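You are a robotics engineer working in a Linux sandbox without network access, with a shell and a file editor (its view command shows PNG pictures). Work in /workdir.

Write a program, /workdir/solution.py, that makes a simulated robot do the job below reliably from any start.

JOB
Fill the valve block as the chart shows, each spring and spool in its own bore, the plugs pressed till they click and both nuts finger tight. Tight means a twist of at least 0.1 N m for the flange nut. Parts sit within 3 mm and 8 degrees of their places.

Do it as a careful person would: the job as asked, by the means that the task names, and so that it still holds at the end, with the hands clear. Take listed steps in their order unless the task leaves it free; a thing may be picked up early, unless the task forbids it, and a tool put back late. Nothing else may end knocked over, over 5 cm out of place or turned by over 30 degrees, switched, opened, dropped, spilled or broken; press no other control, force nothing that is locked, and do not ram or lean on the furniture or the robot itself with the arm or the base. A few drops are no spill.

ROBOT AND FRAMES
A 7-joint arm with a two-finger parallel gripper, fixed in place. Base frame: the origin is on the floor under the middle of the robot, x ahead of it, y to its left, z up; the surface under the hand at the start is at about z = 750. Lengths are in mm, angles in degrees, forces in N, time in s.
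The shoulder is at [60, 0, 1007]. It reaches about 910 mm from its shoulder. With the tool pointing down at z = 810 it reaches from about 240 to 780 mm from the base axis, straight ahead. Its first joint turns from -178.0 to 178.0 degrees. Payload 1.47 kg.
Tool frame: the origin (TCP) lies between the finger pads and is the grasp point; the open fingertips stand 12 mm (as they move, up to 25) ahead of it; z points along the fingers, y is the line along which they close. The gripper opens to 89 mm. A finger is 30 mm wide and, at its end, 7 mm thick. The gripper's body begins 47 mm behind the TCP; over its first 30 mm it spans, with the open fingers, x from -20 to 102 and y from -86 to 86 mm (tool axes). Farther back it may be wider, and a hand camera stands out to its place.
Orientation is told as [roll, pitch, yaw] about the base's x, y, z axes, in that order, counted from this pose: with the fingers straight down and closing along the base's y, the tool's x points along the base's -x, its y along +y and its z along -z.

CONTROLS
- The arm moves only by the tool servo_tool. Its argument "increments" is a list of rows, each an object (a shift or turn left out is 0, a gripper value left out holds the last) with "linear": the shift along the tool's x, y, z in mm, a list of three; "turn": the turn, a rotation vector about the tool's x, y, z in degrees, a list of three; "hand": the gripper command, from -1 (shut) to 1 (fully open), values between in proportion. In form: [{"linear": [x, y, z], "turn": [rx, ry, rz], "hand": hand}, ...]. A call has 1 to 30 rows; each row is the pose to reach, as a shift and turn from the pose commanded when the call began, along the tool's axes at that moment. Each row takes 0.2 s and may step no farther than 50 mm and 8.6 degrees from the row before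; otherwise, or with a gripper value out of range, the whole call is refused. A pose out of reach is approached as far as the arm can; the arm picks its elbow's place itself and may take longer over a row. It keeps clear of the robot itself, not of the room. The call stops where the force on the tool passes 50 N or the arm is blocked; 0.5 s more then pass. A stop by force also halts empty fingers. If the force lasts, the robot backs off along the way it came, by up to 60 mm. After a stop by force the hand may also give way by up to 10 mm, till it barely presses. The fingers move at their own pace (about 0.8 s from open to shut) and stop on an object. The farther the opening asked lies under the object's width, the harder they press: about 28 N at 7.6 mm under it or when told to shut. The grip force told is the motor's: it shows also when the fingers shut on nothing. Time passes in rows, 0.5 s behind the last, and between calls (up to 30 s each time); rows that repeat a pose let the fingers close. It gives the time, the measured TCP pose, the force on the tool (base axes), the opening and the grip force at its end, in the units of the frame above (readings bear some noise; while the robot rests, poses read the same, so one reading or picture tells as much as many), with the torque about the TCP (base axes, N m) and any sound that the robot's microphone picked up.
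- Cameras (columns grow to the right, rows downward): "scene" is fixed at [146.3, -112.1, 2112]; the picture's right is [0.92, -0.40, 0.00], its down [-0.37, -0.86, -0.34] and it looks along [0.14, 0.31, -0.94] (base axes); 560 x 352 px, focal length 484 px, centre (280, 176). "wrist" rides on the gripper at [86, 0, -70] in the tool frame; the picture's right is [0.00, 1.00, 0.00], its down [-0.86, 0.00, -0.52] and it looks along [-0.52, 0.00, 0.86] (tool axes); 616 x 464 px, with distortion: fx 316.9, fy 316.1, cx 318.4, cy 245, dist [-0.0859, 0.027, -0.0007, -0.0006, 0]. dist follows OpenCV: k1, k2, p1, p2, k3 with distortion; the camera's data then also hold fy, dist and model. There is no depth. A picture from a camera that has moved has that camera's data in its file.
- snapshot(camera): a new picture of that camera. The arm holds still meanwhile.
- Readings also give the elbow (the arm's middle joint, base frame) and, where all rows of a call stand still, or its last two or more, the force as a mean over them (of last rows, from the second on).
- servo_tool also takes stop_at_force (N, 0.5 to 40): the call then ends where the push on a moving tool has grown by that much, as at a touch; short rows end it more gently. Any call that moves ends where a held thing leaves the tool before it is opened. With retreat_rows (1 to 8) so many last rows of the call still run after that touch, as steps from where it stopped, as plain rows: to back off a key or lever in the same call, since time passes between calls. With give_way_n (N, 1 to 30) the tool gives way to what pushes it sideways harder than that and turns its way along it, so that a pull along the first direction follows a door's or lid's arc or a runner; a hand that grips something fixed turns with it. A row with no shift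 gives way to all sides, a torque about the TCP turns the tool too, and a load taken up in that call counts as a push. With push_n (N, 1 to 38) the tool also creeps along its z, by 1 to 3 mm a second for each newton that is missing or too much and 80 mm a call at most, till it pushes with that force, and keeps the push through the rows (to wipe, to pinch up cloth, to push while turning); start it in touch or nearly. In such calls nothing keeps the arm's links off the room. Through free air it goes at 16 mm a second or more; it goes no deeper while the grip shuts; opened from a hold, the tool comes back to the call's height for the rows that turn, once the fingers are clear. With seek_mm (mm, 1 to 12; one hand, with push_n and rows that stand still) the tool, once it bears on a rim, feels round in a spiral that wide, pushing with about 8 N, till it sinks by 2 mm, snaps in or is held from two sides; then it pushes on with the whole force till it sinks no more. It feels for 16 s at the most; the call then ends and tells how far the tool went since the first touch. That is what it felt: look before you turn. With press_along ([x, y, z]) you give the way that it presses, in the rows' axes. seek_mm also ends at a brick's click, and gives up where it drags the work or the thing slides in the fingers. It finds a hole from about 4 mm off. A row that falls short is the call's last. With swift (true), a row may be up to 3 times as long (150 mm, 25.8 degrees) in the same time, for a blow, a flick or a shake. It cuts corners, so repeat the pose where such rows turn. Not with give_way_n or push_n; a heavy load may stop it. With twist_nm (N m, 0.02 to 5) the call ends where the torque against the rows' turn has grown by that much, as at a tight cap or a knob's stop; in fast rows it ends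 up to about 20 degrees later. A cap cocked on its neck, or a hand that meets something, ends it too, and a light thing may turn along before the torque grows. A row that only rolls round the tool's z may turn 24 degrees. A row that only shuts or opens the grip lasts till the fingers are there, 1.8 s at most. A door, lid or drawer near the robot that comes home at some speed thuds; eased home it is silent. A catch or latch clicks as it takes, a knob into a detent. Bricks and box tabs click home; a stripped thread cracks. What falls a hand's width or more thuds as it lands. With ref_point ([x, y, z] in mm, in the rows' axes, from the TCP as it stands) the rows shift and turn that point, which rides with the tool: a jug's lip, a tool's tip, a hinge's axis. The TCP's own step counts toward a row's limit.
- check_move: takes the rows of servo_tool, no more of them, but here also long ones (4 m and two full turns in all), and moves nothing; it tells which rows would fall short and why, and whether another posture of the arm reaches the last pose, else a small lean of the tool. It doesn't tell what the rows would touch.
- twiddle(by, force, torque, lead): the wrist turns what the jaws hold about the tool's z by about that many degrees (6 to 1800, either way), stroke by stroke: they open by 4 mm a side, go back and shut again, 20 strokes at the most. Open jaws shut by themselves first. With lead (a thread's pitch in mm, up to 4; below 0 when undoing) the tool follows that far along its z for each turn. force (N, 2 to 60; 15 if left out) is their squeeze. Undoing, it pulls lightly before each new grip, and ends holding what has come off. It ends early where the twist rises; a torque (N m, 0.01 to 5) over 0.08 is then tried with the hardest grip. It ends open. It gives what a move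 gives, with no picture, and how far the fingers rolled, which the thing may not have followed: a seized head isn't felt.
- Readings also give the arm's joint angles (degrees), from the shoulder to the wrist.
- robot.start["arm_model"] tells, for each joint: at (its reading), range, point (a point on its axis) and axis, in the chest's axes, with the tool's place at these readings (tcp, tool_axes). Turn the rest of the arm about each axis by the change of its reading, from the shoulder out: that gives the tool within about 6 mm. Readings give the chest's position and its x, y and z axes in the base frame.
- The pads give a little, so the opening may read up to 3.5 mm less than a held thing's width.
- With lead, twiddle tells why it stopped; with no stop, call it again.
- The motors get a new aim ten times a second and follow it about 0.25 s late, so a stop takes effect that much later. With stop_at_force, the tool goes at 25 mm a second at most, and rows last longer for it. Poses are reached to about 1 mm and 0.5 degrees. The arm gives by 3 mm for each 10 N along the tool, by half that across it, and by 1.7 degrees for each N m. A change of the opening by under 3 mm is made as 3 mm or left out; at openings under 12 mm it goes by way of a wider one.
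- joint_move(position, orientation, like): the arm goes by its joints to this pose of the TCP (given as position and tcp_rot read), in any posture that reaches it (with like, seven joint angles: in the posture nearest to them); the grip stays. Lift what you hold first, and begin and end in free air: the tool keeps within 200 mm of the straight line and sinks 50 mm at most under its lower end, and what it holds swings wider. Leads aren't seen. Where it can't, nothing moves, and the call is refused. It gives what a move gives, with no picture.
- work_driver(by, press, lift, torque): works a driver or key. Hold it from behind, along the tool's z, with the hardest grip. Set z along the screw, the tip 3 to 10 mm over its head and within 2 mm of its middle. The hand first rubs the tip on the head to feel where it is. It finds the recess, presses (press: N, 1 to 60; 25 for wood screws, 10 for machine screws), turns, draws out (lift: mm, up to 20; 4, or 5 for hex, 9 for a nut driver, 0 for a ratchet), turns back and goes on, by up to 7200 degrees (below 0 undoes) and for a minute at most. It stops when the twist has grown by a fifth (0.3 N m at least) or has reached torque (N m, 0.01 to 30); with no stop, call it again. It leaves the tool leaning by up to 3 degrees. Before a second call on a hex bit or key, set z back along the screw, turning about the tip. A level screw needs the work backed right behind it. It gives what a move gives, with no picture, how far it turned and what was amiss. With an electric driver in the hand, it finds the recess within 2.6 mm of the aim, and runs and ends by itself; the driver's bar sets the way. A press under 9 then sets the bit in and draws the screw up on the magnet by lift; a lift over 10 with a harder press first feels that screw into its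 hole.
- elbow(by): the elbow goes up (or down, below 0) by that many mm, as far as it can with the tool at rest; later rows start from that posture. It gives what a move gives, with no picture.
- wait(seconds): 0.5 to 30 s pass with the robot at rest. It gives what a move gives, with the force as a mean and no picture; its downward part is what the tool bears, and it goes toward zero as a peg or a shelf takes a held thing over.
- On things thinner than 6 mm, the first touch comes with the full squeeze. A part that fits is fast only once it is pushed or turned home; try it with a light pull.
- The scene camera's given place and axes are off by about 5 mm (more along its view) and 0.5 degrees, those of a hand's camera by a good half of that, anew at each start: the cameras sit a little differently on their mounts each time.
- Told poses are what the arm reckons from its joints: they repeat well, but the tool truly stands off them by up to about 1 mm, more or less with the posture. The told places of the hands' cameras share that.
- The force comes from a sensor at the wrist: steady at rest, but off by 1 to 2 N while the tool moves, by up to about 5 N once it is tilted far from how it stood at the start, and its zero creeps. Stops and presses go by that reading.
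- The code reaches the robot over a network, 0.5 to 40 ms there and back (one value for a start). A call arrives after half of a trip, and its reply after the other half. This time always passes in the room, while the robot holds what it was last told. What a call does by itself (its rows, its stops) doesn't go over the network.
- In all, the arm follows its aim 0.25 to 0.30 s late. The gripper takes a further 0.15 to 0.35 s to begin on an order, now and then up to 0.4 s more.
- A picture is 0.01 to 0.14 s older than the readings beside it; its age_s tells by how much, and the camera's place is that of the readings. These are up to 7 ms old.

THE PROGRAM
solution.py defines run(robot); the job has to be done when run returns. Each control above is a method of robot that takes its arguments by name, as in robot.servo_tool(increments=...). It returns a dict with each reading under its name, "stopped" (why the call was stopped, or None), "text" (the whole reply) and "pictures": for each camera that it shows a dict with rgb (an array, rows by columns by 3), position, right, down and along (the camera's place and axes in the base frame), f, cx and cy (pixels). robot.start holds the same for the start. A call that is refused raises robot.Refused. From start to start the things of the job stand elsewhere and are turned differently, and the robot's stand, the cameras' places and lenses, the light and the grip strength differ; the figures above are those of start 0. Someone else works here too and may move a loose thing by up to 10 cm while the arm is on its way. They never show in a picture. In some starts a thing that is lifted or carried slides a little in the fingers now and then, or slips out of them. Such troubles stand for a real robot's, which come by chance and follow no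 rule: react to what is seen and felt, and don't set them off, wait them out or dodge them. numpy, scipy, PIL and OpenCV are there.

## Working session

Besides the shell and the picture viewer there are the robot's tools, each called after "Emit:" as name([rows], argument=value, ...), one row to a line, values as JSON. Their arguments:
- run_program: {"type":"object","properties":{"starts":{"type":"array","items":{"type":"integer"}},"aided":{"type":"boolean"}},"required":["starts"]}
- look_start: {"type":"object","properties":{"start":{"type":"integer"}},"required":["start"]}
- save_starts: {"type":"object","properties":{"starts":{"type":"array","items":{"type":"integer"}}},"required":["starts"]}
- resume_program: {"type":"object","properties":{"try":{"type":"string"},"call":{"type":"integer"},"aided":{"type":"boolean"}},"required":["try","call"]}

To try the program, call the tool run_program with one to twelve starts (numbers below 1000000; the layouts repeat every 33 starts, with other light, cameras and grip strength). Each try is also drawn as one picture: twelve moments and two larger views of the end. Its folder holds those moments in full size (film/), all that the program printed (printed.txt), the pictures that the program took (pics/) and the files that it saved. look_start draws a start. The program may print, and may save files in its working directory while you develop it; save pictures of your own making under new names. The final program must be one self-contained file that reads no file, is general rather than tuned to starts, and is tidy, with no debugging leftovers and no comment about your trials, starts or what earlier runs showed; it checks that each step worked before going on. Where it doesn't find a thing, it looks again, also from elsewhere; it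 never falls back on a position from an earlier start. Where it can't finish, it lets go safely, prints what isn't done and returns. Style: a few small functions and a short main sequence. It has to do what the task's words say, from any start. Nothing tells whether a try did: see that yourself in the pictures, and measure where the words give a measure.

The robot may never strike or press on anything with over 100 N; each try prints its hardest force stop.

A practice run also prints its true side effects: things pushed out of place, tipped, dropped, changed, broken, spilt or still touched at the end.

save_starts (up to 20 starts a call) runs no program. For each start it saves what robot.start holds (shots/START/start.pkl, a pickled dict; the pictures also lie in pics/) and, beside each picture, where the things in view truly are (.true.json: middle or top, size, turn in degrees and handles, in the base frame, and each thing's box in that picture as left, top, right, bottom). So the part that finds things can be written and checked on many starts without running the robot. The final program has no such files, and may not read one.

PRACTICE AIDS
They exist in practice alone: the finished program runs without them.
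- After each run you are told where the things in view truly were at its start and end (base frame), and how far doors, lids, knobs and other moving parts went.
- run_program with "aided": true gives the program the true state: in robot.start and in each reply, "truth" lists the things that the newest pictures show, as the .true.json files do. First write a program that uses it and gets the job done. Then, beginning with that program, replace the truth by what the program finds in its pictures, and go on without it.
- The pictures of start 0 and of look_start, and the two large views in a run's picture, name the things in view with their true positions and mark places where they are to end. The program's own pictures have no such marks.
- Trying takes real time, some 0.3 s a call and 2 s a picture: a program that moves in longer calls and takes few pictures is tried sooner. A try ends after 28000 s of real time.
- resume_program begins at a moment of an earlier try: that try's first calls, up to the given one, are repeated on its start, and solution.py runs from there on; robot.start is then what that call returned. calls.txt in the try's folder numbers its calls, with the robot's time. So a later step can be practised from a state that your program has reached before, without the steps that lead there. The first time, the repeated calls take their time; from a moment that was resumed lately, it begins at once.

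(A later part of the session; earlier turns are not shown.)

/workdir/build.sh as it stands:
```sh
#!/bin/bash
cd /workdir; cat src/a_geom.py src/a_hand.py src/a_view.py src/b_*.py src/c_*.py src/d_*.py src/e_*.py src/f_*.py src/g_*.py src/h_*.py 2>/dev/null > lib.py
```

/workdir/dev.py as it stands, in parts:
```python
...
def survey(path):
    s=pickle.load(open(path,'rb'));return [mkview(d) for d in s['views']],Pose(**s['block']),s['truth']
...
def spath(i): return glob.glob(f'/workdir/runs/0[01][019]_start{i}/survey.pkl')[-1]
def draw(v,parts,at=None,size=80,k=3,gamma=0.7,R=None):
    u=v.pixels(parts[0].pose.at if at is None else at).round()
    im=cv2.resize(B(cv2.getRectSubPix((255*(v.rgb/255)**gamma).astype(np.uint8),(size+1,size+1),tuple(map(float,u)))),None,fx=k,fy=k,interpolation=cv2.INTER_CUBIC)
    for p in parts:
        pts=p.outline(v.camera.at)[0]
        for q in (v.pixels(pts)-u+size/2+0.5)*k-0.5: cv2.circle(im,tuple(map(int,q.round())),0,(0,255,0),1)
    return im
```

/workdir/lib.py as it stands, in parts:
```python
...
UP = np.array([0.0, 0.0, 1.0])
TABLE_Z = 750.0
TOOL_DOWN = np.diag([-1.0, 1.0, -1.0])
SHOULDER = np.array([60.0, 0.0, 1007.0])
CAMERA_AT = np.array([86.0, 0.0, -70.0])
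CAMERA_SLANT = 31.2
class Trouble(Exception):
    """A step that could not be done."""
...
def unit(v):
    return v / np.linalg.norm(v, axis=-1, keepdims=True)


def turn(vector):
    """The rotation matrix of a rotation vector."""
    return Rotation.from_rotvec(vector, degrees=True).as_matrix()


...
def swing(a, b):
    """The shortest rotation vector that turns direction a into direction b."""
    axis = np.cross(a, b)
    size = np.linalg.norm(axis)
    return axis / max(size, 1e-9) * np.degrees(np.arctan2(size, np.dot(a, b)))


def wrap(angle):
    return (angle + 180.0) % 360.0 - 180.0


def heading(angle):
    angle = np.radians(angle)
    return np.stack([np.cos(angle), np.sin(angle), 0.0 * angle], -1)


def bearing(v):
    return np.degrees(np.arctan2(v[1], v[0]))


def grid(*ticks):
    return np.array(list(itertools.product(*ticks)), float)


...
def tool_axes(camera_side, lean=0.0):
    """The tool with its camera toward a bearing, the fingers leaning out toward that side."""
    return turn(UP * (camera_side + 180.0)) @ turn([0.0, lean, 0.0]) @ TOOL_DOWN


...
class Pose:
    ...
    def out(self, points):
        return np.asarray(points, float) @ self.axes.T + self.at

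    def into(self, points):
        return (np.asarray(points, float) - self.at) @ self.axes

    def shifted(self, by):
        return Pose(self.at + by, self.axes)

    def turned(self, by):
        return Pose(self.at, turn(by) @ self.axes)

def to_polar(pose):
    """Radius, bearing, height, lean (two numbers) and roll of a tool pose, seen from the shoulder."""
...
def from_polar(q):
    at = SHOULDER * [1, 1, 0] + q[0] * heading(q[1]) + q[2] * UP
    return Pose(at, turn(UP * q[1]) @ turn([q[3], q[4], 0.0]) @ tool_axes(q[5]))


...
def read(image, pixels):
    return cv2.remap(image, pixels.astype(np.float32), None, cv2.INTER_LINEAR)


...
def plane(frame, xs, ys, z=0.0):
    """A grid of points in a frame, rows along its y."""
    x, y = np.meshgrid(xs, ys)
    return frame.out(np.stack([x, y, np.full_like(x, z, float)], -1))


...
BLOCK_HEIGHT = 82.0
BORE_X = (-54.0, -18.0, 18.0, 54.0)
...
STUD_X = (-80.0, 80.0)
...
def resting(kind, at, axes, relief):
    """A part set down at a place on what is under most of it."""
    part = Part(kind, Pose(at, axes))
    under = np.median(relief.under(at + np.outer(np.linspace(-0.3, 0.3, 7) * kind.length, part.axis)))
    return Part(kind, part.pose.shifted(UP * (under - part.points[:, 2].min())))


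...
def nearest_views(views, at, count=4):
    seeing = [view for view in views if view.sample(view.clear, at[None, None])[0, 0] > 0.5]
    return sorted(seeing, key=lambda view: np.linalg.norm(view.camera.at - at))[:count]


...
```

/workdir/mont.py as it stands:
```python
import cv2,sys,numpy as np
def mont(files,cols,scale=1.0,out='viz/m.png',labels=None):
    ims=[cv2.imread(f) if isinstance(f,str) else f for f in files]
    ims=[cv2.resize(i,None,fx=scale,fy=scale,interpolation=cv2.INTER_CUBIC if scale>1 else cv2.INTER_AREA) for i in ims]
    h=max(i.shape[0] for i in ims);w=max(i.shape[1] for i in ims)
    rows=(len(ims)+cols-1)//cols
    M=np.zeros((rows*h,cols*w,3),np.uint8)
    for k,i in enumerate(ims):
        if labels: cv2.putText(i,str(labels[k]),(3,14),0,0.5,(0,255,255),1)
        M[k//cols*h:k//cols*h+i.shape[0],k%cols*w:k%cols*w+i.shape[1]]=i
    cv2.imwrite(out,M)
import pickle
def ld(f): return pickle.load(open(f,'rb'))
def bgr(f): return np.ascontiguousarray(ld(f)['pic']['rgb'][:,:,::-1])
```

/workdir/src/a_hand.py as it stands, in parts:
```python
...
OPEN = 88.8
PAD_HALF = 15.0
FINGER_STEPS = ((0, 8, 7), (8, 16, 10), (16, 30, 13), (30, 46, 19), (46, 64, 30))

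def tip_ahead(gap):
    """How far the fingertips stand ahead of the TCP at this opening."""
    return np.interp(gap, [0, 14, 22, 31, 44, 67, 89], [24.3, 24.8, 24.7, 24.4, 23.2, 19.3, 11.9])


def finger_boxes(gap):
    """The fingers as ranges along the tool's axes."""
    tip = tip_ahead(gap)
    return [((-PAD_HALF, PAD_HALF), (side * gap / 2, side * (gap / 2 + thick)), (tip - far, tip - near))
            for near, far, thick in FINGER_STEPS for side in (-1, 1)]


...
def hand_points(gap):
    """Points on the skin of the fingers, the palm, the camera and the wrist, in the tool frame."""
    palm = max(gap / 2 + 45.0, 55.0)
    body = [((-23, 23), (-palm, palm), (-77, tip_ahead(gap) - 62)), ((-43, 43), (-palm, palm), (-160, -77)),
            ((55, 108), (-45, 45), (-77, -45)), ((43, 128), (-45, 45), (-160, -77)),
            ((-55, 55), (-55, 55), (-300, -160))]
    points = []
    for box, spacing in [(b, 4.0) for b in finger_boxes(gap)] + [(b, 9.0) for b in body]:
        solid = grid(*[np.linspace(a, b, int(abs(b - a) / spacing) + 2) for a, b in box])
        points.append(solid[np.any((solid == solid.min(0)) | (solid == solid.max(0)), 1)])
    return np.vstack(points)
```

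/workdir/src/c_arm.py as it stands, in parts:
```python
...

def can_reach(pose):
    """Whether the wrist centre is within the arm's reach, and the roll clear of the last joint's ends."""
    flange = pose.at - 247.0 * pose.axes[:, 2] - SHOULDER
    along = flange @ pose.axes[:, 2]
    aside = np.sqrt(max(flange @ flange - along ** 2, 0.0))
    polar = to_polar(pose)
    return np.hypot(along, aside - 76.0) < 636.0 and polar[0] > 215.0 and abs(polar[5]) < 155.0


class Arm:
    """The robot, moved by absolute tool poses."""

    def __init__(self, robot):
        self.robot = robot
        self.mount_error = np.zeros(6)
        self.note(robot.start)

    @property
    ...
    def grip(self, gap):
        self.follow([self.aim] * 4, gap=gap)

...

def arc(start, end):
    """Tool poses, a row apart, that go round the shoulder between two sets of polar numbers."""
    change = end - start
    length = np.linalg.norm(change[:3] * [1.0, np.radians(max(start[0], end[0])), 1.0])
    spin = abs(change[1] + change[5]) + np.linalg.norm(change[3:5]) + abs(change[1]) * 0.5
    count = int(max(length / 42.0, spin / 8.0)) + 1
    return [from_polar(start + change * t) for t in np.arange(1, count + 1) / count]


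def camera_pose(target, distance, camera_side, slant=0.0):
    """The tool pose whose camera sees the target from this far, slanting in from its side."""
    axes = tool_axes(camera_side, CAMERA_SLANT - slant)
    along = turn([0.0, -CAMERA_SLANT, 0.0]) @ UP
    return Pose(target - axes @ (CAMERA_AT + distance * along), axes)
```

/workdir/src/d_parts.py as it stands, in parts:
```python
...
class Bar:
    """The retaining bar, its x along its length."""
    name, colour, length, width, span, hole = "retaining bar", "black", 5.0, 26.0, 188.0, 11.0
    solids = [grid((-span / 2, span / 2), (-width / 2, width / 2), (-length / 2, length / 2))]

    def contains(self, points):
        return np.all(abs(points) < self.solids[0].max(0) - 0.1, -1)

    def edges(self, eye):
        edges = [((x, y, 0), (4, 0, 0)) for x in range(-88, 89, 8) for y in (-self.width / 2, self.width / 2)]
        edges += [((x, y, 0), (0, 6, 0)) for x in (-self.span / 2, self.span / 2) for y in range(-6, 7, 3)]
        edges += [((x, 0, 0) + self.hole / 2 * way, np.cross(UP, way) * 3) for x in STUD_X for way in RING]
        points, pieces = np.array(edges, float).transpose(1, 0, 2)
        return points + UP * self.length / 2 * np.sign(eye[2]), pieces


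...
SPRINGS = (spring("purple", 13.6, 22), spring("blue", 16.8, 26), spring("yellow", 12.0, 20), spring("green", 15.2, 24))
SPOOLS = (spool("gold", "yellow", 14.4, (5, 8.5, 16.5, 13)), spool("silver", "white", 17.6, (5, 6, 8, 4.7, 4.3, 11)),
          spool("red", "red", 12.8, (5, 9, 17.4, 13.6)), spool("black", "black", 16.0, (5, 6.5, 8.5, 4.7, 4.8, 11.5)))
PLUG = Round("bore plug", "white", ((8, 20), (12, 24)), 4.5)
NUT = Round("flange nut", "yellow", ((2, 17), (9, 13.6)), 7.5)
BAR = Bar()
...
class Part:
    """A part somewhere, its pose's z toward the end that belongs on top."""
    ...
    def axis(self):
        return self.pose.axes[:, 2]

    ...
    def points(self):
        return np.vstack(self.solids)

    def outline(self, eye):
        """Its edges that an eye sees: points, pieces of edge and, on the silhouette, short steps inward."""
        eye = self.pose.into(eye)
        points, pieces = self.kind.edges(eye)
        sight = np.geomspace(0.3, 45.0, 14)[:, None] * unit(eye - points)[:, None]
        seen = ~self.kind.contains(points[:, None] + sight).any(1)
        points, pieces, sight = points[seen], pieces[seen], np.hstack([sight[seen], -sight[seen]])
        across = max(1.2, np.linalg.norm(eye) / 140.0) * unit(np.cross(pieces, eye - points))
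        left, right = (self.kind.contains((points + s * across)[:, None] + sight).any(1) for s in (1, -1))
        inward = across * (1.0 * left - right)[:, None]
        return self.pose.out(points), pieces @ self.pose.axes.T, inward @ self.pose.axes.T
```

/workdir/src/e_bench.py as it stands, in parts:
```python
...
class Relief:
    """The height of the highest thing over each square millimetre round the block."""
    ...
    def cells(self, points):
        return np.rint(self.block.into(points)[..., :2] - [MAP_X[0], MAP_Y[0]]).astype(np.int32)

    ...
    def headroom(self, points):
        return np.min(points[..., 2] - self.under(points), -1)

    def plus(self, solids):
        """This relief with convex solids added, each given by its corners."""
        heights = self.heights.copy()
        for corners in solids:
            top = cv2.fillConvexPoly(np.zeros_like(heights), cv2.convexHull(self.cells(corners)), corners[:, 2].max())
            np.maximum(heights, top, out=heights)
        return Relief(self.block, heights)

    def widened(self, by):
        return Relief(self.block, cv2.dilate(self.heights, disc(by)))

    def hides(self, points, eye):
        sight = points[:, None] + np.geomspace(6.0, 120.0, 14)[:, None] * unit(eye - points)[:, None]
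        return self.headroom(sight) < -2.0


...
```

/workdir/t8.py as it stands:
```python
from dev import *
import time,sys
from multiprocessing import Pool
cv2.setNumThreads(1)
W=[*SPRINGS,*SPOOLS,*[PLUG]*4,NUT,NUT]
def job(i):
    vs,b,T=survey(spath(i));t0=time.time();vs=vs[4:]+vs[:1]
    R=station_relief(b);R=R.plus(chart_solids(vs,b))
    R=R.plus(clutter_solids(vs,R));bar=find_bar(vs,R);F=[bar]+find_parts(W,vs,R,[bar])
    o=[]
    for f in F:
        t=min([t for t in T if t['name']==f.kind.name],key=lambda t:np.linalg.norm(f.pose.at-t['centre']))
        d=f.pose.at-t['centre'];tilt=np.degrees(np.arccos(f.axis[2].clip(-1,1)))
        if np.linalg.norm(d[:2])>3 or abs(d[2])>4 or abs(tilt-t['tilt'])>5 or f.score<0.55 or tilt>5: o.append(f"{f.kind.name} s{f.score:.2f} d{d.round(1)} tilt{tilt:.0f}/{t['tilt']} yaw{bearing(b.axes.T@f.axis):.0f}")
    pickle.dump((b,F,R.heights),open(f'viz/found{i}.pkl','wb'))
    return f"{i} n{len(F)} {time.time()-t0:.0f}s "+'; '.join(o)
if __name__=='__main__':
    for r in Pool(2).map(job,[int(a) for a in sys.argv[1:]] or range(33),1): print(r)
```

```bash
cd /workdir && python - <<'EOF'
s=open('src/c_arm.py').read()
i=s.index("def can_reach");j=s.index("class Arm")
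s=s[:i]+'''FULL_STRETCH = 645.0


def stretch(at, axes):
    """How far the wrist centre is from the shoulder at these TCP places; endless where the arm is in its own way."""
    flange = at - 247.0 * axes[:, 2] - SHOULDER
    along = flange @ axes[:, 2]
    aside = np.sqrt(np.maximum(np.sum(flange ** 2, -1) - along ** 2, 0.0))
    cramped = (np.linalg.norm(flange[..., :2], axis=-1) < 150.0) | (np.linalg.norm(flange, axis=-1) < 240.0)
    return np.where(cramped, np.inf, np.hypot(along, aside - 76.0))


def can_reach(pose):
    return stretch(pose.at, pose.axes) < FULL_STRETCH and abs(to_polar(pose)[5]) < 150.0


def drawn_in(pose):
    """The pose, moved toward the shoulder if it is out of reach."""
    while FULL_STRETCH < stretch(pose.at, pose.axes) < np.inf:
        pose = pose.shifted(-heading(bearing(pose.at - SHOULDER)))
    return pose


'''+s[j:]
s=s.replace('''def arc(start, end):
    """Tool poses, a row apart, that go round the shoulder between two sets of polar numbers."""''','''def arc(start, end, per_row=1):
    """Tool poses, so many to a row, that go round the shoulder between two sets of polar numbers."""''')
s=s.replace('''    count = int(max(length / 42.0, spin / 8.0)) + 1
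    return [from_polar(start + change * t) for t in np.arange(1, count + 1) / count]''','''    count = (int(max(length / 40.0, spin / 8.0)) + 1) * per_row
    return [drawn_in(from_polar(start + change * t)) for t in np.arange(1, count + 1) / count]''')
open('src/c_arm.py','w').write(s)
s=open('src/a_hand.py').read()
s=s.replace('''def finger_boxes(gap):
    """The fingers as ranges along the tool's axes."""
    tip = tip_ahead(gap)
    return [((-PAD_HALF, PAD_HALF), (side * gap / 2, side * (gap / 2 + thick)), (tip - far, tip - near))''','''def finger_boxes(gap, closing=0.0):
    """The room of the fingers, while they close by so much, as ranges along the tool's axes."""
    tip, inner = tip_ahead(gap), (gap - closing) / 2
    return [((-PAD_HALF, PAD_HALF), (side * inner, side * (gap / 2 + thick)), (tip - far, tip - near))''')
s=s.replace("[(b, 4.0) for b in finger_boxes(gap)]","[(b, 4.0) for b in finger_boxes(gap, PLAY)]")
s=s.replace("PAD_HALF = 15.0\n","PLAY = 9.0\nPAD_HALF = 15.0\n")
open('src/a_hand.py','w').write(s)
s=open('src/d_parts.py').read()
s=s.replace('''    solids = [grid((-span''','''    sections = np.array([[-length / 2, length / 2, width / 2]])
    solids = [grid((-span''')
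open('src/d_parts.py','w').write(s)
s=open('src/e_bench.py').read()
s=s.replace('''    def widened(self, by):''','''    @lru_cache(8)
    def widened(self, by):''')
open('src/e_bench.py','w').write(s)
EOF
cat > src/g_plan.py <<'EOF'


# ---------------------------------------------------------------- planning grips, looks and ways

MOST_LEAN = 56.0
BERTH = 10


@dataclass
class Move:
    """A way to take a part to a goal: its pose in the tool's frame, and the camera's side at either end."""
    goal: Part
    grip: Pose
    pick_side: float
    place_side: float
    cost: float


def sides(part):
    """The bearings that the camera may have while the jaws close level across the part."""
    if part.kind is not BAR and abs(part.axis[2]) < 0.99:
        return bearing(part.axis) + np.array([0.0, 180.0])
    return bearing(part.pose.axes[:, 0]) + np.arange(0.0, 360.0, 180.0 if part.kind is BAR else 15.0)


def tilt_of(grip):
    """The angle of a held part's axis, from straight back toward the camera."""
    return np.degrees(np.arctan2(grip.axes[0, 2], -grip.axes[2, 2]))


def lean_for(part, tilt, side):
    return wrap(tilt - np.degrees(np.arctan2(part.axis @ heading(side), part.axis[2])))


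def hand_at(part, grip, side):
    """The tool pose that has the part in this grip, the camera near this side."""
    side = min(sides(part), key=lambda other: abs(wrap(other - side)))
    axes = tool_axes(side, lean_for(part, tilt_of(grip), side))
    return Pose(part.pose.at - axes @ grip.at, axes)


@lru_cache
def grips(kind, tilt):
    """The part's axes in the tool frame, the places of its middle at which the pads hold it, and their costs."""
    axes, tip = turn([0.0, -tilt, 0.0]) @ TOOL_DOWN, tip_ahead(kind.width)

    def on_pads(points, rim):
        return (abs(points[..., 0]) < PAD_HALF - 1.5 - rim) & (points[..., 2] < tip - rim) & (points[..., 2] > tip - 26)

    middles = grid(np.arange(-30.0, 31.0, 2.0), [0.0], tip + np.arange(-24.0, 22.0))
    lands = np.concatenate([np.arange(a + 0.25, b, 0.5) for a, b, r in kind.sections if 2 * r == kind.width])
    line = middles[:, None] + np.outer(lands, axes[:, 2])
    touch = on_pads(line, 0.0)
    contact = touch.sum(1) * 0.5
    aside = abs(np.sum(line[..., 0] * touch, 1)) / np.maximum(touch.sum(1), 1)
    skin = np.vstack(kind.solids)
    fouled = on_pads(middles[:, None] + skin[abs(skin[:, 1]) > kind.width / 2 + 0.3] @ axes.T, -0.9).any(1)
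    good = (contact >= min(6.0, kind.length)) & ~fouled
    costs = 0.25 * np.maximum(min(12.0, len(lands) * 0.5 - 2.0) - contact, 0.0) + 0.05 * aside + 0.02 * middles[:, 2]
    return axes, middles[good], costs[good] - 0.02 * middles[:, 2].min()


def lean_cost(lean):
    return 0.035 * abs(lean) + 0.01 * max(-lean, 0.0) if abs(lean) < MOST_LEAN else np.inf


def hand_costs(part, tilt, middles, relief):
    """For each grip, the least cost of having the hand round the part, and the camera's side for that."""
    table = np.full((len(sides(part)), len(middles)), np.inf)
    for row, side in zip(table, sides(part)):
        lean = lean_for(part, tilt, side)
        axes = tool_axes(side, lean)
        roll = abs(to_polar(Pose(part.pose.at, axes))[5])
        if abs(lean) < MOST_LEAN and roll < 145.0:
            at = part.pose.at - middles @ axes.T
            span = np.maximum(stretch(at, axes), stretch(at + 10.0 * UP, axes))
            row[:] = lean_cost(lean) + 0.002 * roll + np.interp(span, [600, 630, FULL_STRETCH], [0, 0.5, 2], right=np.inf)
            offsets, index = np.unique(np.rint((at - part.pose.at) @ heading(side)), return_inverse=True)
            hands = (part.pose.at + np.outer(offsets, heading(side)))[:, None] + hand_points(part.kind.width + PLAY) @ axes.T
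            for berth, cost in ((1, np.inf), (3, 1.5), (7, 0.4)):
                room = relief.widened(berth).headroom(hands)[index] + at[:, 2] - part.pose.at[2]
                row += np.where(room < 1.8, cost, 0.0)
    return table.min(0), sides(part)[table.argmin(0)]


def plan_move(part, goal, relief, square=False):
    """The cheapest move of a part to a goal, or None. A square grip has the part on the tool's own axis."""
    def least(tilt):
        return sum(min(lean_cost(lean_for(end, tilt, side)) for side in sides(end)) for end in (part, goal))

    move = Move(goal, None, 0.0, 0.0, np.inf)
    for tilt in sorted([0.0] if square else np.arange(-180.0, 180.0, 7.5), key=least):
        if least(tilt) >= move.cost:
            break
        axes, middles, costs = grips(part.kind, tilt)
        pick, pick_sides = hand_costs(part, tilt, middles, relief)
        place, place_sides = hand_costs(goal, tilt, middles, relief)
        costs = costs + pick + place + np.where(square & (middles[:, 0] != 0.0), np.inf, 0.0)
        i = costs.argmin()
        if costs[i] < move.cost:
            move = Move(goal, Pose(middles[i], axes), pick_sides[i], place_sides[i], costs[i])
    return move if move.grip else None


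def spare_places(kind, relief):
    """The part at a free and handy spot of the bench: upright, and then lying with its top toward the robot."""
    spots = plane(relief.block, np.arange(-360.0, 361.0, 10.0), np.arange(-190.0, -50.0, 10.0), -BLOCK_HEIGHT).reshape(-1, 3)
    free = cv2.distanceTransform((relief.heights == TABLE_Z).astype(np.uint8), cv2.DIST_L2, 3)
    room = np.minimum(free[tuple(relief.cells(spots).T[::-1])], 65.0)
    at = spots[np.argmax(room - 0.1 * abs(np.linalg.norm((spots - SHOULDER)[:, :2], axis=1) - 500.0))]
    if kind is BAR:
        return [resting(kind, relief.block.out([225.0, -75.0, 0.0]), relief.block.axes, relief).shifted(9.0 * UP)]
    lying = [turn(UP * (bearing(SHOULDER - at) + angle)) @ turn([0.0, 90.0, 0.0]) for angle in (0.0, 90.0, -90.0)]
    return [resting(kind, at, axes, relief) for axes in [np.eye(3)] + lying]


def plan_looks(part, relief, gap):
    """Two tool poses from which the camera sees a part close up, well apart and unhidden."""
    options = []
    nearest = 240.0 if part.kind is BAR else 175.0
    for farther, slant, side in grid((0, 50, 110, 180), (CAMERA_SLANT, 12.0, -10.0), range(-120, 121, 30)):
        pose = camera_pose(part.pose.at, nearest + farther, bearing(part.pose.at - SHOULDER) + side, slant)
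        if can_reach(pose) and relief.widened(BERTH).headroom(pose.out(hand_points(gap))) > BERTH + 2:
            eye = pose.out(CAMERA_AT)
            cost = 0.01 * (farther - slant) + 0.002 * abs(side) + 3.0 * relief.hides(part.points, eye).mean()
            options.append((cost, unit(eye - part.pose.at), pose))
    if not options:
        raise Trouble(f"there is no room to look at the {part.kind.name}")
    pair = min(itertools.combinations_with_replacement(options, 2),
               key=lambda two: two[0][0] + two[1][0] + 0.05 * max(45.0 - np.linalg.norm(swing(two[0][1], two[1][1])), 0.0))
    return [pose for _, _, pose in pair]


def plan_way(start, end, shape, relief):
    """Rows of poses between two sets of polar numbers on which points of the tool keep a berth from everything."""
    for height, radius in grid((0, 900, 950, 1010, 1100), (1000, 560, 420)):
        up, down = (np.r_[q[:2], max(q[2], height), q[3:]] for q in (start, end))
        corners = [start, up] + [np.r_[min(q[0], radius), q[1:]] for q in (up, down)] + [down, end]
        legs = [(a, b) for a, b in itertools.pairwise(corners) if not np.allclose(a, b)]
        if all(relief.widened(BERTH - 2).headroom(pose.out(shape)) > BERTH - 2 for a, b in legs for pose in arc(a, b, 3)):
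            return [pose for a, b in legs for pose in [drawn_in(from_polar(a))] + arc(a, b)]
    raise Trouble("there is no free way for the hand")
EOF
python - <<'EOF'
s=open('/workdir/src/d_parts.py').read()
s=s.replace('''    def outline(self, eye):
        """Its edges that''','''    def shifted(self, by):
        return Part(self.kind, self.pose.shifted(by))

    def outline(self, eye):
        """Its edges that''')
open('/workdir/src/d_parts.py','w').write(s)
EOF
./build.sh; export OMP_NUM_THREADS=1 OPENBLAS_NUM_THREADS=1; python t8.py 3 12 14; cat > t10.py <<'EOF'
from dev import *
import time,sys
from multiprocessing import Pool
cv2.setNumThreads(1)
def job(i):
    b,F,H=pickle.load(open(f'viz/found{i}.pkl','rb'));t0=time.time()
    b=Pose(np.r_[b.at[:2],832],b.axes)
    fixed=Relief(b,H);F=[f if f.kind is BAR else resting(f.kind,f.pose.at,f.pose.axes,fixed) for f in F]
    at=lambda k,x,low:Part(k,Pose(b.out([x,0,low+k.length/2]),b.axes))
    goals=[at(k,x,-6) for k,x in zip(SPRINGS+SPOOLS,BORE_X*2)]+[at(PLUG,x,-8) for x in BORE_X]+[at(BAR,0,21)]+[at(NUT,x,26) for x in STUD_X]
    o=[];seated=[]
    for g in goals:
        cands=[f for f in F if f.kind is g.kind];p=cands[0];F.remove(p)
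        R=fixed.plus([s for f in F+seated for s in f.solids])
        try: plan_looks(p,R,OPEN)
        except Trouble: o.append('NOLOOK')
        for n in range(3):
            m=plan_move(p,g,R,g.kind is NUT)
            tag=''
            if not m:
                tag='via '
                for sp in spare_places(p.kind,R):
                    m=plan_move(p,sp,R)
                    if m: break
            if not m: o.append(f'FAIL {g.kind.name} {b.into(p.pose.at).round()}');break
            t=tilt_of(m.grip)
            if m.cost>3.2 or tag: o.append(f"{tag}{g.kind.name[:8]} c{m.cost:.1f} l{lean_for(p,t,m.pick_side):.0f}/{lean_for(m.goal,t,m.place_side):.0f} g{m.grip.at[0]:.0f},{m.grip.at[2]-24.7:.0f}")
            if i==0: print(g.kind.name,m.cost.round(2),m.grip.at,t,wrap(m.place_side-bearing(b.axes[:,0])).round())
            if not tag: break
            p=m.goal
        if g.kind is PLUG: seated.append(g)
        if g.kind is BAR: seated.append(at(BAR,0,12))
    return f"{i} {time.time()-t0:.0f}s "+'; '.join(o)
if __name__=='__main__':
    for r in Pool(2).map(job,[int(a) for a in sys.argv[1:]] or range(33),1): print(r)
EOF
time python t10.py
```

```text
3 n15 12s black spool s0.53 d[393.5 108.8  -3.6] tilt83/90 yaw60
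12 n15 14s purple spring s0.80 d[ 0.3 -0.6 -1.4] tilt88/90 yaw120; black spool s0.38 d[0.4 0.  0. ] tilt92/90 yaw88
14 n15 12s black spool s0.52 d[ 0.3  0.7 -0.6] tilt90/90 yaw160multiprocessing.pool.RemoteTraceback: 
"""
Traceback (most recent call last):
  File "/workdir/t10.py", line 13, in job
    cands=[f for f in F if f.kind is g.kind];p=cands[0];F.remove(p)
                                               ~~~~~^^^
IndexError: list index out of range
"""

The above exception was the direct cause of the following exception:

Traceback (most recent call last):
  File "/workdir/t10.py", line 35, in <module>
    for r in Pool(2).map(job,[int(a) for a in sys.argv[1:]] or range(33),1): print(r)
             ~~~~~~~~~~~^^^^^^^^^^^^^^^^^^^^^^^^^^^^^^^^^^^^^^^^^^^^^^^^^^^
IndexError: list index out of range

real	0m0.582s
user	0m0.550s
sys	0m0.080s
```

```bash
cd /workdir && cat >> dev.py <<'EOF'
KINDS={k.name:k for k in SPRINGS+SPOOLS+(PLUG,NUT,BAR)}
def found(i):
    b,F,H=pickle.load(open(f'/workdir/viz/found{i}.pkl','rb'))
    return b,[Part(KINDS[f.kind.name],f.pose,f.score) for f in F],H
EOF
sed -i "s/b,F,H=pickle.load(open(f'viz\/found{i}.pkl','rb'))/b,F,H=found(i)/" t10.py
export OMP_NUM_THREADS=1 OPENBLAS_NUM_THREADS=1; python - <<'EOF'
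from dev import *
b,F,H=found(3);vs,_,T=survey(spath(3))
f=[f for f in F if f.kind is SPOOLS[3]][0];print(b.into(f.pose.at))
mont([draw(v,[f]) for v in nearest_views(vs[4:],f.pose.at)],4)
EOF
time python t10.py
```

```text
[152.89 303.88 -77.65]
0 22s 
1 41s FAIL bore plug [ 64.  70. -72.]
2 35s yellow s c5.2 l-8/-8 g-12,3; via flange n c1.4 l8/8 g-2,-2
3 31s NOLOOK; FAIL black spool [153. 304. -72.]; bore plu c3.3 l22/22 g-12,1
4 33s bore plu c5.0 l-30/-30 g14,1
5 35s via flange n c3.3 l30/30 g-10,-1
6 32s via blue spr c1.7 l13/15 g2,-2; via blue spr c0.5 l0/0 g0,-6; via blue spr c0.4 l0/0 g0,-6; via flange n c5.1 l52/52 g-12,-1
7 18s 
8 18s 
9 39s via bore plu c4.9 l22/22 g-14,-5; FAIL flange nut [-13.  73. -76.]
10 19s via flange n c3.0 l22/22 g-10,-1
11 43s yellow s c4.3 l30/30 g-14,1; bore plu c3.8 l15/15 g2,4; bore plu c4.0 l22/22 g-8,3
12 43s via purple s c3.4 l-6/-8 g8,-3; via purple s c0.6 l0/0 g0,-5; via purple s c0.4 l0/0 g0,-5; via black sp c1.1 l2/0 g0,-6; black sp c5.6 l37/-52 g2,6; via flange n c5.1 l52/52 g-12,-2
13 31s yellow s c3.4 l22/22 g-12,-1
14 31s black sp c5.4 l-37/52 g-2,6
15 25s FAIL flange nut [ 43.  59. -76.]
16 28s silver s c4.5 l-32/52 g-2,1
17 29s bore plu c3.7 l22/22 g-10,2
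18 48s via purple s c1.1 l-4/0 g0,-4; via purple s c0.4 l0/0 g0,-5; via purple s c0.4 l0/0 g0,-5; bore plu c4.4 l38/38 g-14,1; via flange n c3.1 l30/30 g-12,-2
19 23s via flange n c1.3 l0/0 g-10,-2; FAIL flange nut [ 75.  91. -76.]
20 26s bore plu c3.3 l0/0 g-2,-0; via flange n c2.4 l-8/-8 g-6,-1
21 20s black sp c5.6 l54/-38 g-2,7
22 36s via purple s c0.8 l0/0 g-2,-1; via purple s c0.6 l0/0 g0,-5; via purple s c0.4 l0/0 g0,-5
23 36s red spoo c3.9 l38/38 g-6,7; via black sp c7.6 l47/52 g-4,7; black sp c5.5 l52/-38 g-2,7
24 20s 
25 35s via purple s c0.7 l0/0 g0,-1; via purple s c0.6 l0/0 g0,-5; via purple s c0.4 l0/0 g0,-5; bore plu c3.3 l15/15 g-10,3
26 23s FAIL flange nut [ 37.  55. -76.]
27 28s FAIL gold spool [ 18.  55. -75.]; bore plu c3.6 l-8/-8 g-6,3
28 53s yellow s c3.8 l30/30 g-12,0; FAIL bore plug [  5.  61. -72.]; FAIL flange nut [ 81.  72. -76.]
29 17s 
30 24s silver s c4.4 l8/8 g-14,12
31 37s via green sp c5.9 l53/-30 g-8,2; bore plu c3.3 l22/22 g-10,2
32 19s 
real	8m23.515s
user	16m25.724s
sys	0m2.504s
```

View /workdir/viz/m.png

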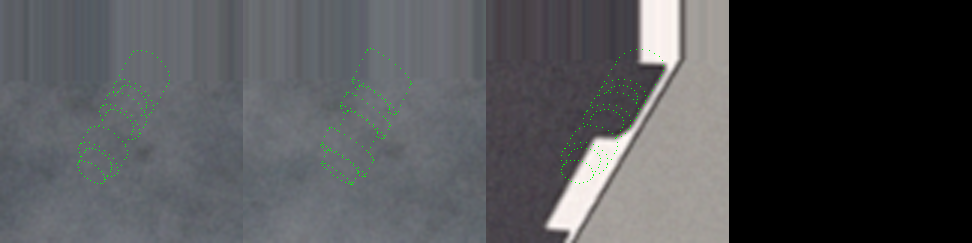

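```bash
cd /workdir && cat build.sh && wc -l src/*.py && cat src/a_geom.py src/a_hand.py src/a_view.py
```

```text
#!/bin/bash
cd /workdir; cat src/a_geom.py src/a_hand.py src/a_view.py src/b_*.py src/c_*.py src/d_*.py src/e_*.py src/f_*.py src/g_*.py src/h_*.py 2>/dev/null > lib.py
  107 src/a_geom.py
   34 src/a_hand.py
  101 src/a_view.py
   72 src/b_block.py
  117 src/c_arm.py
  120 src/d_parts.py
   92 src/e_bench.py
  144 src/f_find.py
  142 src/g_plan.py
  929 total
"""Fills the valve block: springs, spools, plugs, retaining bar and nuts.

Lengths are in mm, angles in degrees, forces in N. Everything is located in the wrist camera's
pictures, by fitting the known shapes of the parts and fixtures to them.
"""
import copy
import itertools
from collections import Counter
from dataclasses import dataclass, replace
from functools import cached_property, lru_cache

import cv2
import numpy as np
from scipy.ndimage import map_coordinates
from scipy.optimize import least_squares, linear_sum_assignment
from scipy.spatial.transform import Rotation

UP = np.array([0.0, 0.0, 1.0])
TABLE_Z = 750.0
TOOL_DOWN = np.diag([-1.0, 1.0, -1.0])
SHOULDER = np.array([60.0, 0.0, 1007.0])
CAMERA_AT = np.array([86.0, 0.0, -70.0])
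CAMERA_SLANT = 31.2


class Trouble(Exception):
    """A step that could not be done."""


# ---------------------------------------------------------------- geometry

def unit(v):
    return v / np.linalg.norm(v, axis=-1, keepdims=True)


def turn(vector):
    """The rotation matrix of a rotation vector."""
    return Rotation.from_rotvec(vector, degrees=True).as_matrix()


def rotvec(matrix):
    return Rotation.from_matrix(matrix).as_rotvec(degrees=True)


def swing(a, b):
    """The shortest rotation vector that turns direction a into direction b."""
    axis = np.cross(a, b)
    size = np.linalg.norm(axis)
    return axis / max(size, 1e-9) * np.degrees(np.arctan2(size, np.dot(a, b)))


def wrap(angle):
    return (angle + 180.0) % 360.0 - 180.0


def heading(angle):
    angle = np.radians(angle)
    return np.stack([np.cos(angle), np.sin(angle), 0.0 * angle], -1)


def bearing(v):
    return np.degrees(np.arctan2(v[1], v[0]))


def grid(*ticks):
    return np.array(list(itertools.product(*ticks)), float)


def ramp(value, low, high):
    return np.clip((value - low) / (high - low), 0.0, 1.0)


def tool_axes(camera_side, lean=0.0):
    """The tool with its camera toward a bearing, the fingers leaning out toward that side."""
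    return turn(UP * (camera_side + 180.0)) @ turn([0.0, lean, 0.0]) @ TOOL_DOWN


@dataclass
class Pose:
    at: np.ndarray
    axes: np.ndarray

    def out(self, points):
        return np.asarray(points, float) @ self.axes.T + self.at

    def into(self, points):
        return (np.asarray(points, float) - self.at) @ self.axes

    def shifted(self, by):
        return Pose(self.at + by, self.axes)

    def turned(self, by):
        return Pose(self.at, turn(by) @ self.axes)


def to_polar(pose):
    """Radius, bearing, height, lean (two numbers) and roll of a tool pose, seen from the shoulder."""
    arm = pose.at - SHOULDER
    axes = turn(-UP * bearing(arm)) @ pose.axes
    lean = swing(-UP, axes[:, 2])
    roll = bearing(turn(-lean) @ axes[:, 0])
    return np.array([np.hypot(*arm[:2]), bearing(arm), pose.at[2], lean[0], lean[1], roll])


def from_polar(q):
    at = SHOULDER * [1, 1, 0] + q[0] * heading(q[1]) + q[2] * UP
    return Pose(at, turn(UP * q[1]) @ turn([q[3], q[4], 0.0]) @ tool_axes(q[5]))


# ---------------------------------------------------------------- the hand's shape

OPEN = 88.8
PLAY = 9.0
PAD_HALF = 15.0
FINGER_STEPS = ((0, 8, 7), (8, 16, 10), (16, 30, 13), (30, 46, 19), (46, 64, 30))


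def tip_ahead(gap):
    """How far the fingertips stand ahead of the TCP at this opening."""
    return np.interp(gap, [0, 14, 22, 31, 44, 67, 89], [24.3, 24.8, 24.7, 24.4, 23.2, 19.3, 11.9])


def finger_boxes(gap, closing=0.0):
    """The room of the fingers, while they close by so much, as ranges along the tool's axes."""
    tip, inner = tip_ahead(gap), (gap - closing) / 2
    return [((-PAD_HALF, PAD_HALF), (side * inner, side * (gap / 2 + thick)), (tip - far, tip - near))
            for near, far, thick in FINGER_STEPS for side in (-1, 1)]


@lru_cache
def hand_points(gap):
    """Points on the skin of the fingers, the palm, the camera and the wrist, in the tool frame."""
    palm = max(gap / 2 + 45.0, 55.0)
    body = [((-23, 23), (-palm, palm), (-77, tip_ahead(gap) - 62)), ((-43, 43), (-palm, palm), (-160, -77)),
            ((55, 108), (-45, 45), (-77, -45)), ((43, 128), (-45, 45), (-160, -77)),
            ((-55, 55), (-55, 55), (-300, -160))]
    points = []
    for box, spacing in [(b, 4.0) for b in finger_boxes(gap, PLAY)] + [(b, 9.0) for b in body]:
        solid = grid(*[np.linspace(a, b, int(abs(b - a) / spacing) + 2) for a, b in box])
        points.append(solid[np.any((solid == solid.min(0)) | (solid == solid.max(0)), 1)])
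    return np.vstack(points)


# ---------------------------------------------------------------- pictures

HUES = {"purple": (282, 30, 0.3), "blue": (224, 14, 0.45), "green": (136, 32, 0.3),
        "yellow": (48, 20, 0.2), "red": (1, 13, 0.45)}


def read(image, pixels):
    return cv2.remap(image, pixels.astype(np.float32), None, cv2.INTER_LINEAR)


class View:
    """A picture with its camera and, for the wrist's, the tool's pose and opening."""

    def __init__(self, picture, tool=None, gap=None):
        self.rgb, self.tool, self.gap = np.ascontiguousarray(picture["rgb"]), tool, gap
        self.camera = Pose(np.array(picture["position"], float),
                           np.array([picture["right"], picture["down"], picture["along"]], float).T)
        self.lens = np.array([[picture["f"], 0.0, picture["cx"]],
                              [0.0, picture.get("fy", picture["f"]), picture["cy"]], [0.0, 0.0, 1.0]])
        self.dist = np.array(picture.get("dist", np.zeros(5)), float)

    def remounted(self, error):
        """This view with its camera shifted and turned in its own axes."""
        view = copy.copy(self)
        view.camera = Pose(self.camera.out(error[:3]), self.camera.axes @ turn(error[3:]))
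        return view

    def pixels(self, points):
        q = self.camera.into(points)
        depth = np.maximum(q[..., 2], 1e-3)
        x, y = np.clip(q[..., 0] / depth, -3, 3), np.clip(q[..., 1] / depth, -3, 3)
        k1, k2, p1, p2, k3 = self.dist
        r2 = x * x + y * y
        gain = 1 + r2 * (k1 + r2 * (k2 + r2 * k3))
        u = x * gain + 2 * p1 * x * y + p2 * (r2 + 2 * x * x)
        v = y * gain + 2 * p2 * x * y + p1 * (r2 + 2 * y * y)
        return np.stack([self.lens[0, 0] * u + self.lens[0, 2], self.lens[1, 1] * v + self.lens[1, 2]], -1)

    def sample(self, image, points):
        """An image of this view's size, read where a table of points appears."""
        return read(image, self.pixels(points))

    def mask(self, solids):
        """The pixels that convex solids, each given by its corners, cover."""
        mask = np.zeros(self.rgb.shape[:2], np.uint8)
        for corners in solids:
            cv2.fillConvexPoly(mask, cv2.convexHull((self.pixels(corners) * 8).astype(np.int32)), 1, shift=3)
        return mask

    @cached_property
    def clear(self):
        """One where the fingers don't hide the room, else zero."""
        fingers = self.mask([self.tool.out(grid(*box)) for box in finger_boxes(self.gap)])
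        return 1 - cv2.dilate(fingers, np.ones((3, 3))).astype(np.float32)

    @cached_property
    def edges(self):
        """Each pixel's edge as a vector at twice its angle, about one long whatever its contrast."""
        smooth = cv2.GaussianBlur(self.rgb.astype(np.float32), (0, 0), 0.8)
        dy, dx = np.gradient(smooth, axis=(0, 1))
        xx, yy, xy = (dx * dx).sum(2), (dy * dy).sum(2), (dx * dy).sum(2)
        level = 2.5 * cv2.GaussianBlur(xx + yy, (0, 0), 2.0) + 4.0 * np.median(xx + yy)
        return np.dstack([xx - yy, 2 * xy]) * (self.clear / level)[..., None]

    @cached_property
    def colours(self):
        """How much each pixel looks like each of the parts' colours, from zero to one."""
        smooth = cv2.GaussianBlur(self.rgb, (0, 0), 0.8)
        hue, purity, light = cv2.split(cv2.cvtColor(smooth.astype(np.float32), cv2.COLOR_RGB2HSV))
        around = cv2.medianBlur(smooth.max(2), 81) + 1.0
        maps = {name: ramp(abs(wrap(hue - middle)), spread, 0.6 * spread) * ramp(purity, least, least + 0.2)
                * ramp(light, 20, 40) for name, (middle, spread, least) in HUES.items()}
        maps["white"] = ramp(purity, 0.25, 0.15) * ramp(light / np.minimum(around, 165.0), 1.15, 1.5)
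        maps["vivid"] = ramp(purity, 0.38, 0.48) * ramp(light, 30, 50)
        # Blackened steel is no darker than the bench, but a little more violet.
        violet = np.log(cv2.GaussianBlur(smooth.astype(np.float32), (0, 0), 1.2) + 8.0) @ [0.5, -1.0, 0.5]
        bench = np.median(violet[(self.clear > 0) & (purity < 0.4) & (light <= np.median(light) + 20)])
        maps["black"] = ramp(violet - bench, 0.025, 0.055) * ramp(purity, 0.42, 0.3) * ramp(light, 230, 190)
        return {name: (image * self.clear).astype(np.float32) for name, image in maps.items()}


def plane(frame, xs, ys, z=0.0):
    """A grid of points in a frame, rows along its y."""
    x, y = np.meshgrid(xs, ys)
    return frame.out(np.stack([x, y, np.full_like(x, z, float)], -1))


def match_pattern(image, pattern, angles):
    """The best score of a pattern in an image, with its angle and its middle's column and row."""
    grain = np.random.default_rng(0).normal(0, 6, image.shape).astype(np.float32)
    best = (-1.0, 0.0, None)
    for angle in angles:
        spin = cv2.getRotationMatrix2D((image.shape[1] / 2, image.shape[0] / 2), angle, 1.0)
        spun = cv2.warpAffine(image.astype(np.float32), spin, image.shape[::-1]) + grain
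        _, score, _, corner = cv2.minMaxLoc(cv2.matchTemplate(spun, pattern, cv2.TM_CCOEFF_NORMED))
        if score > best[0]:
            middle = np.add(corner, (np.array(pattern.shape[::-1]) - 1) / 2)
            best = (score, angle, cv2.invertAffineTransform(spin) @ [*middle, 1.0])
    return best
```

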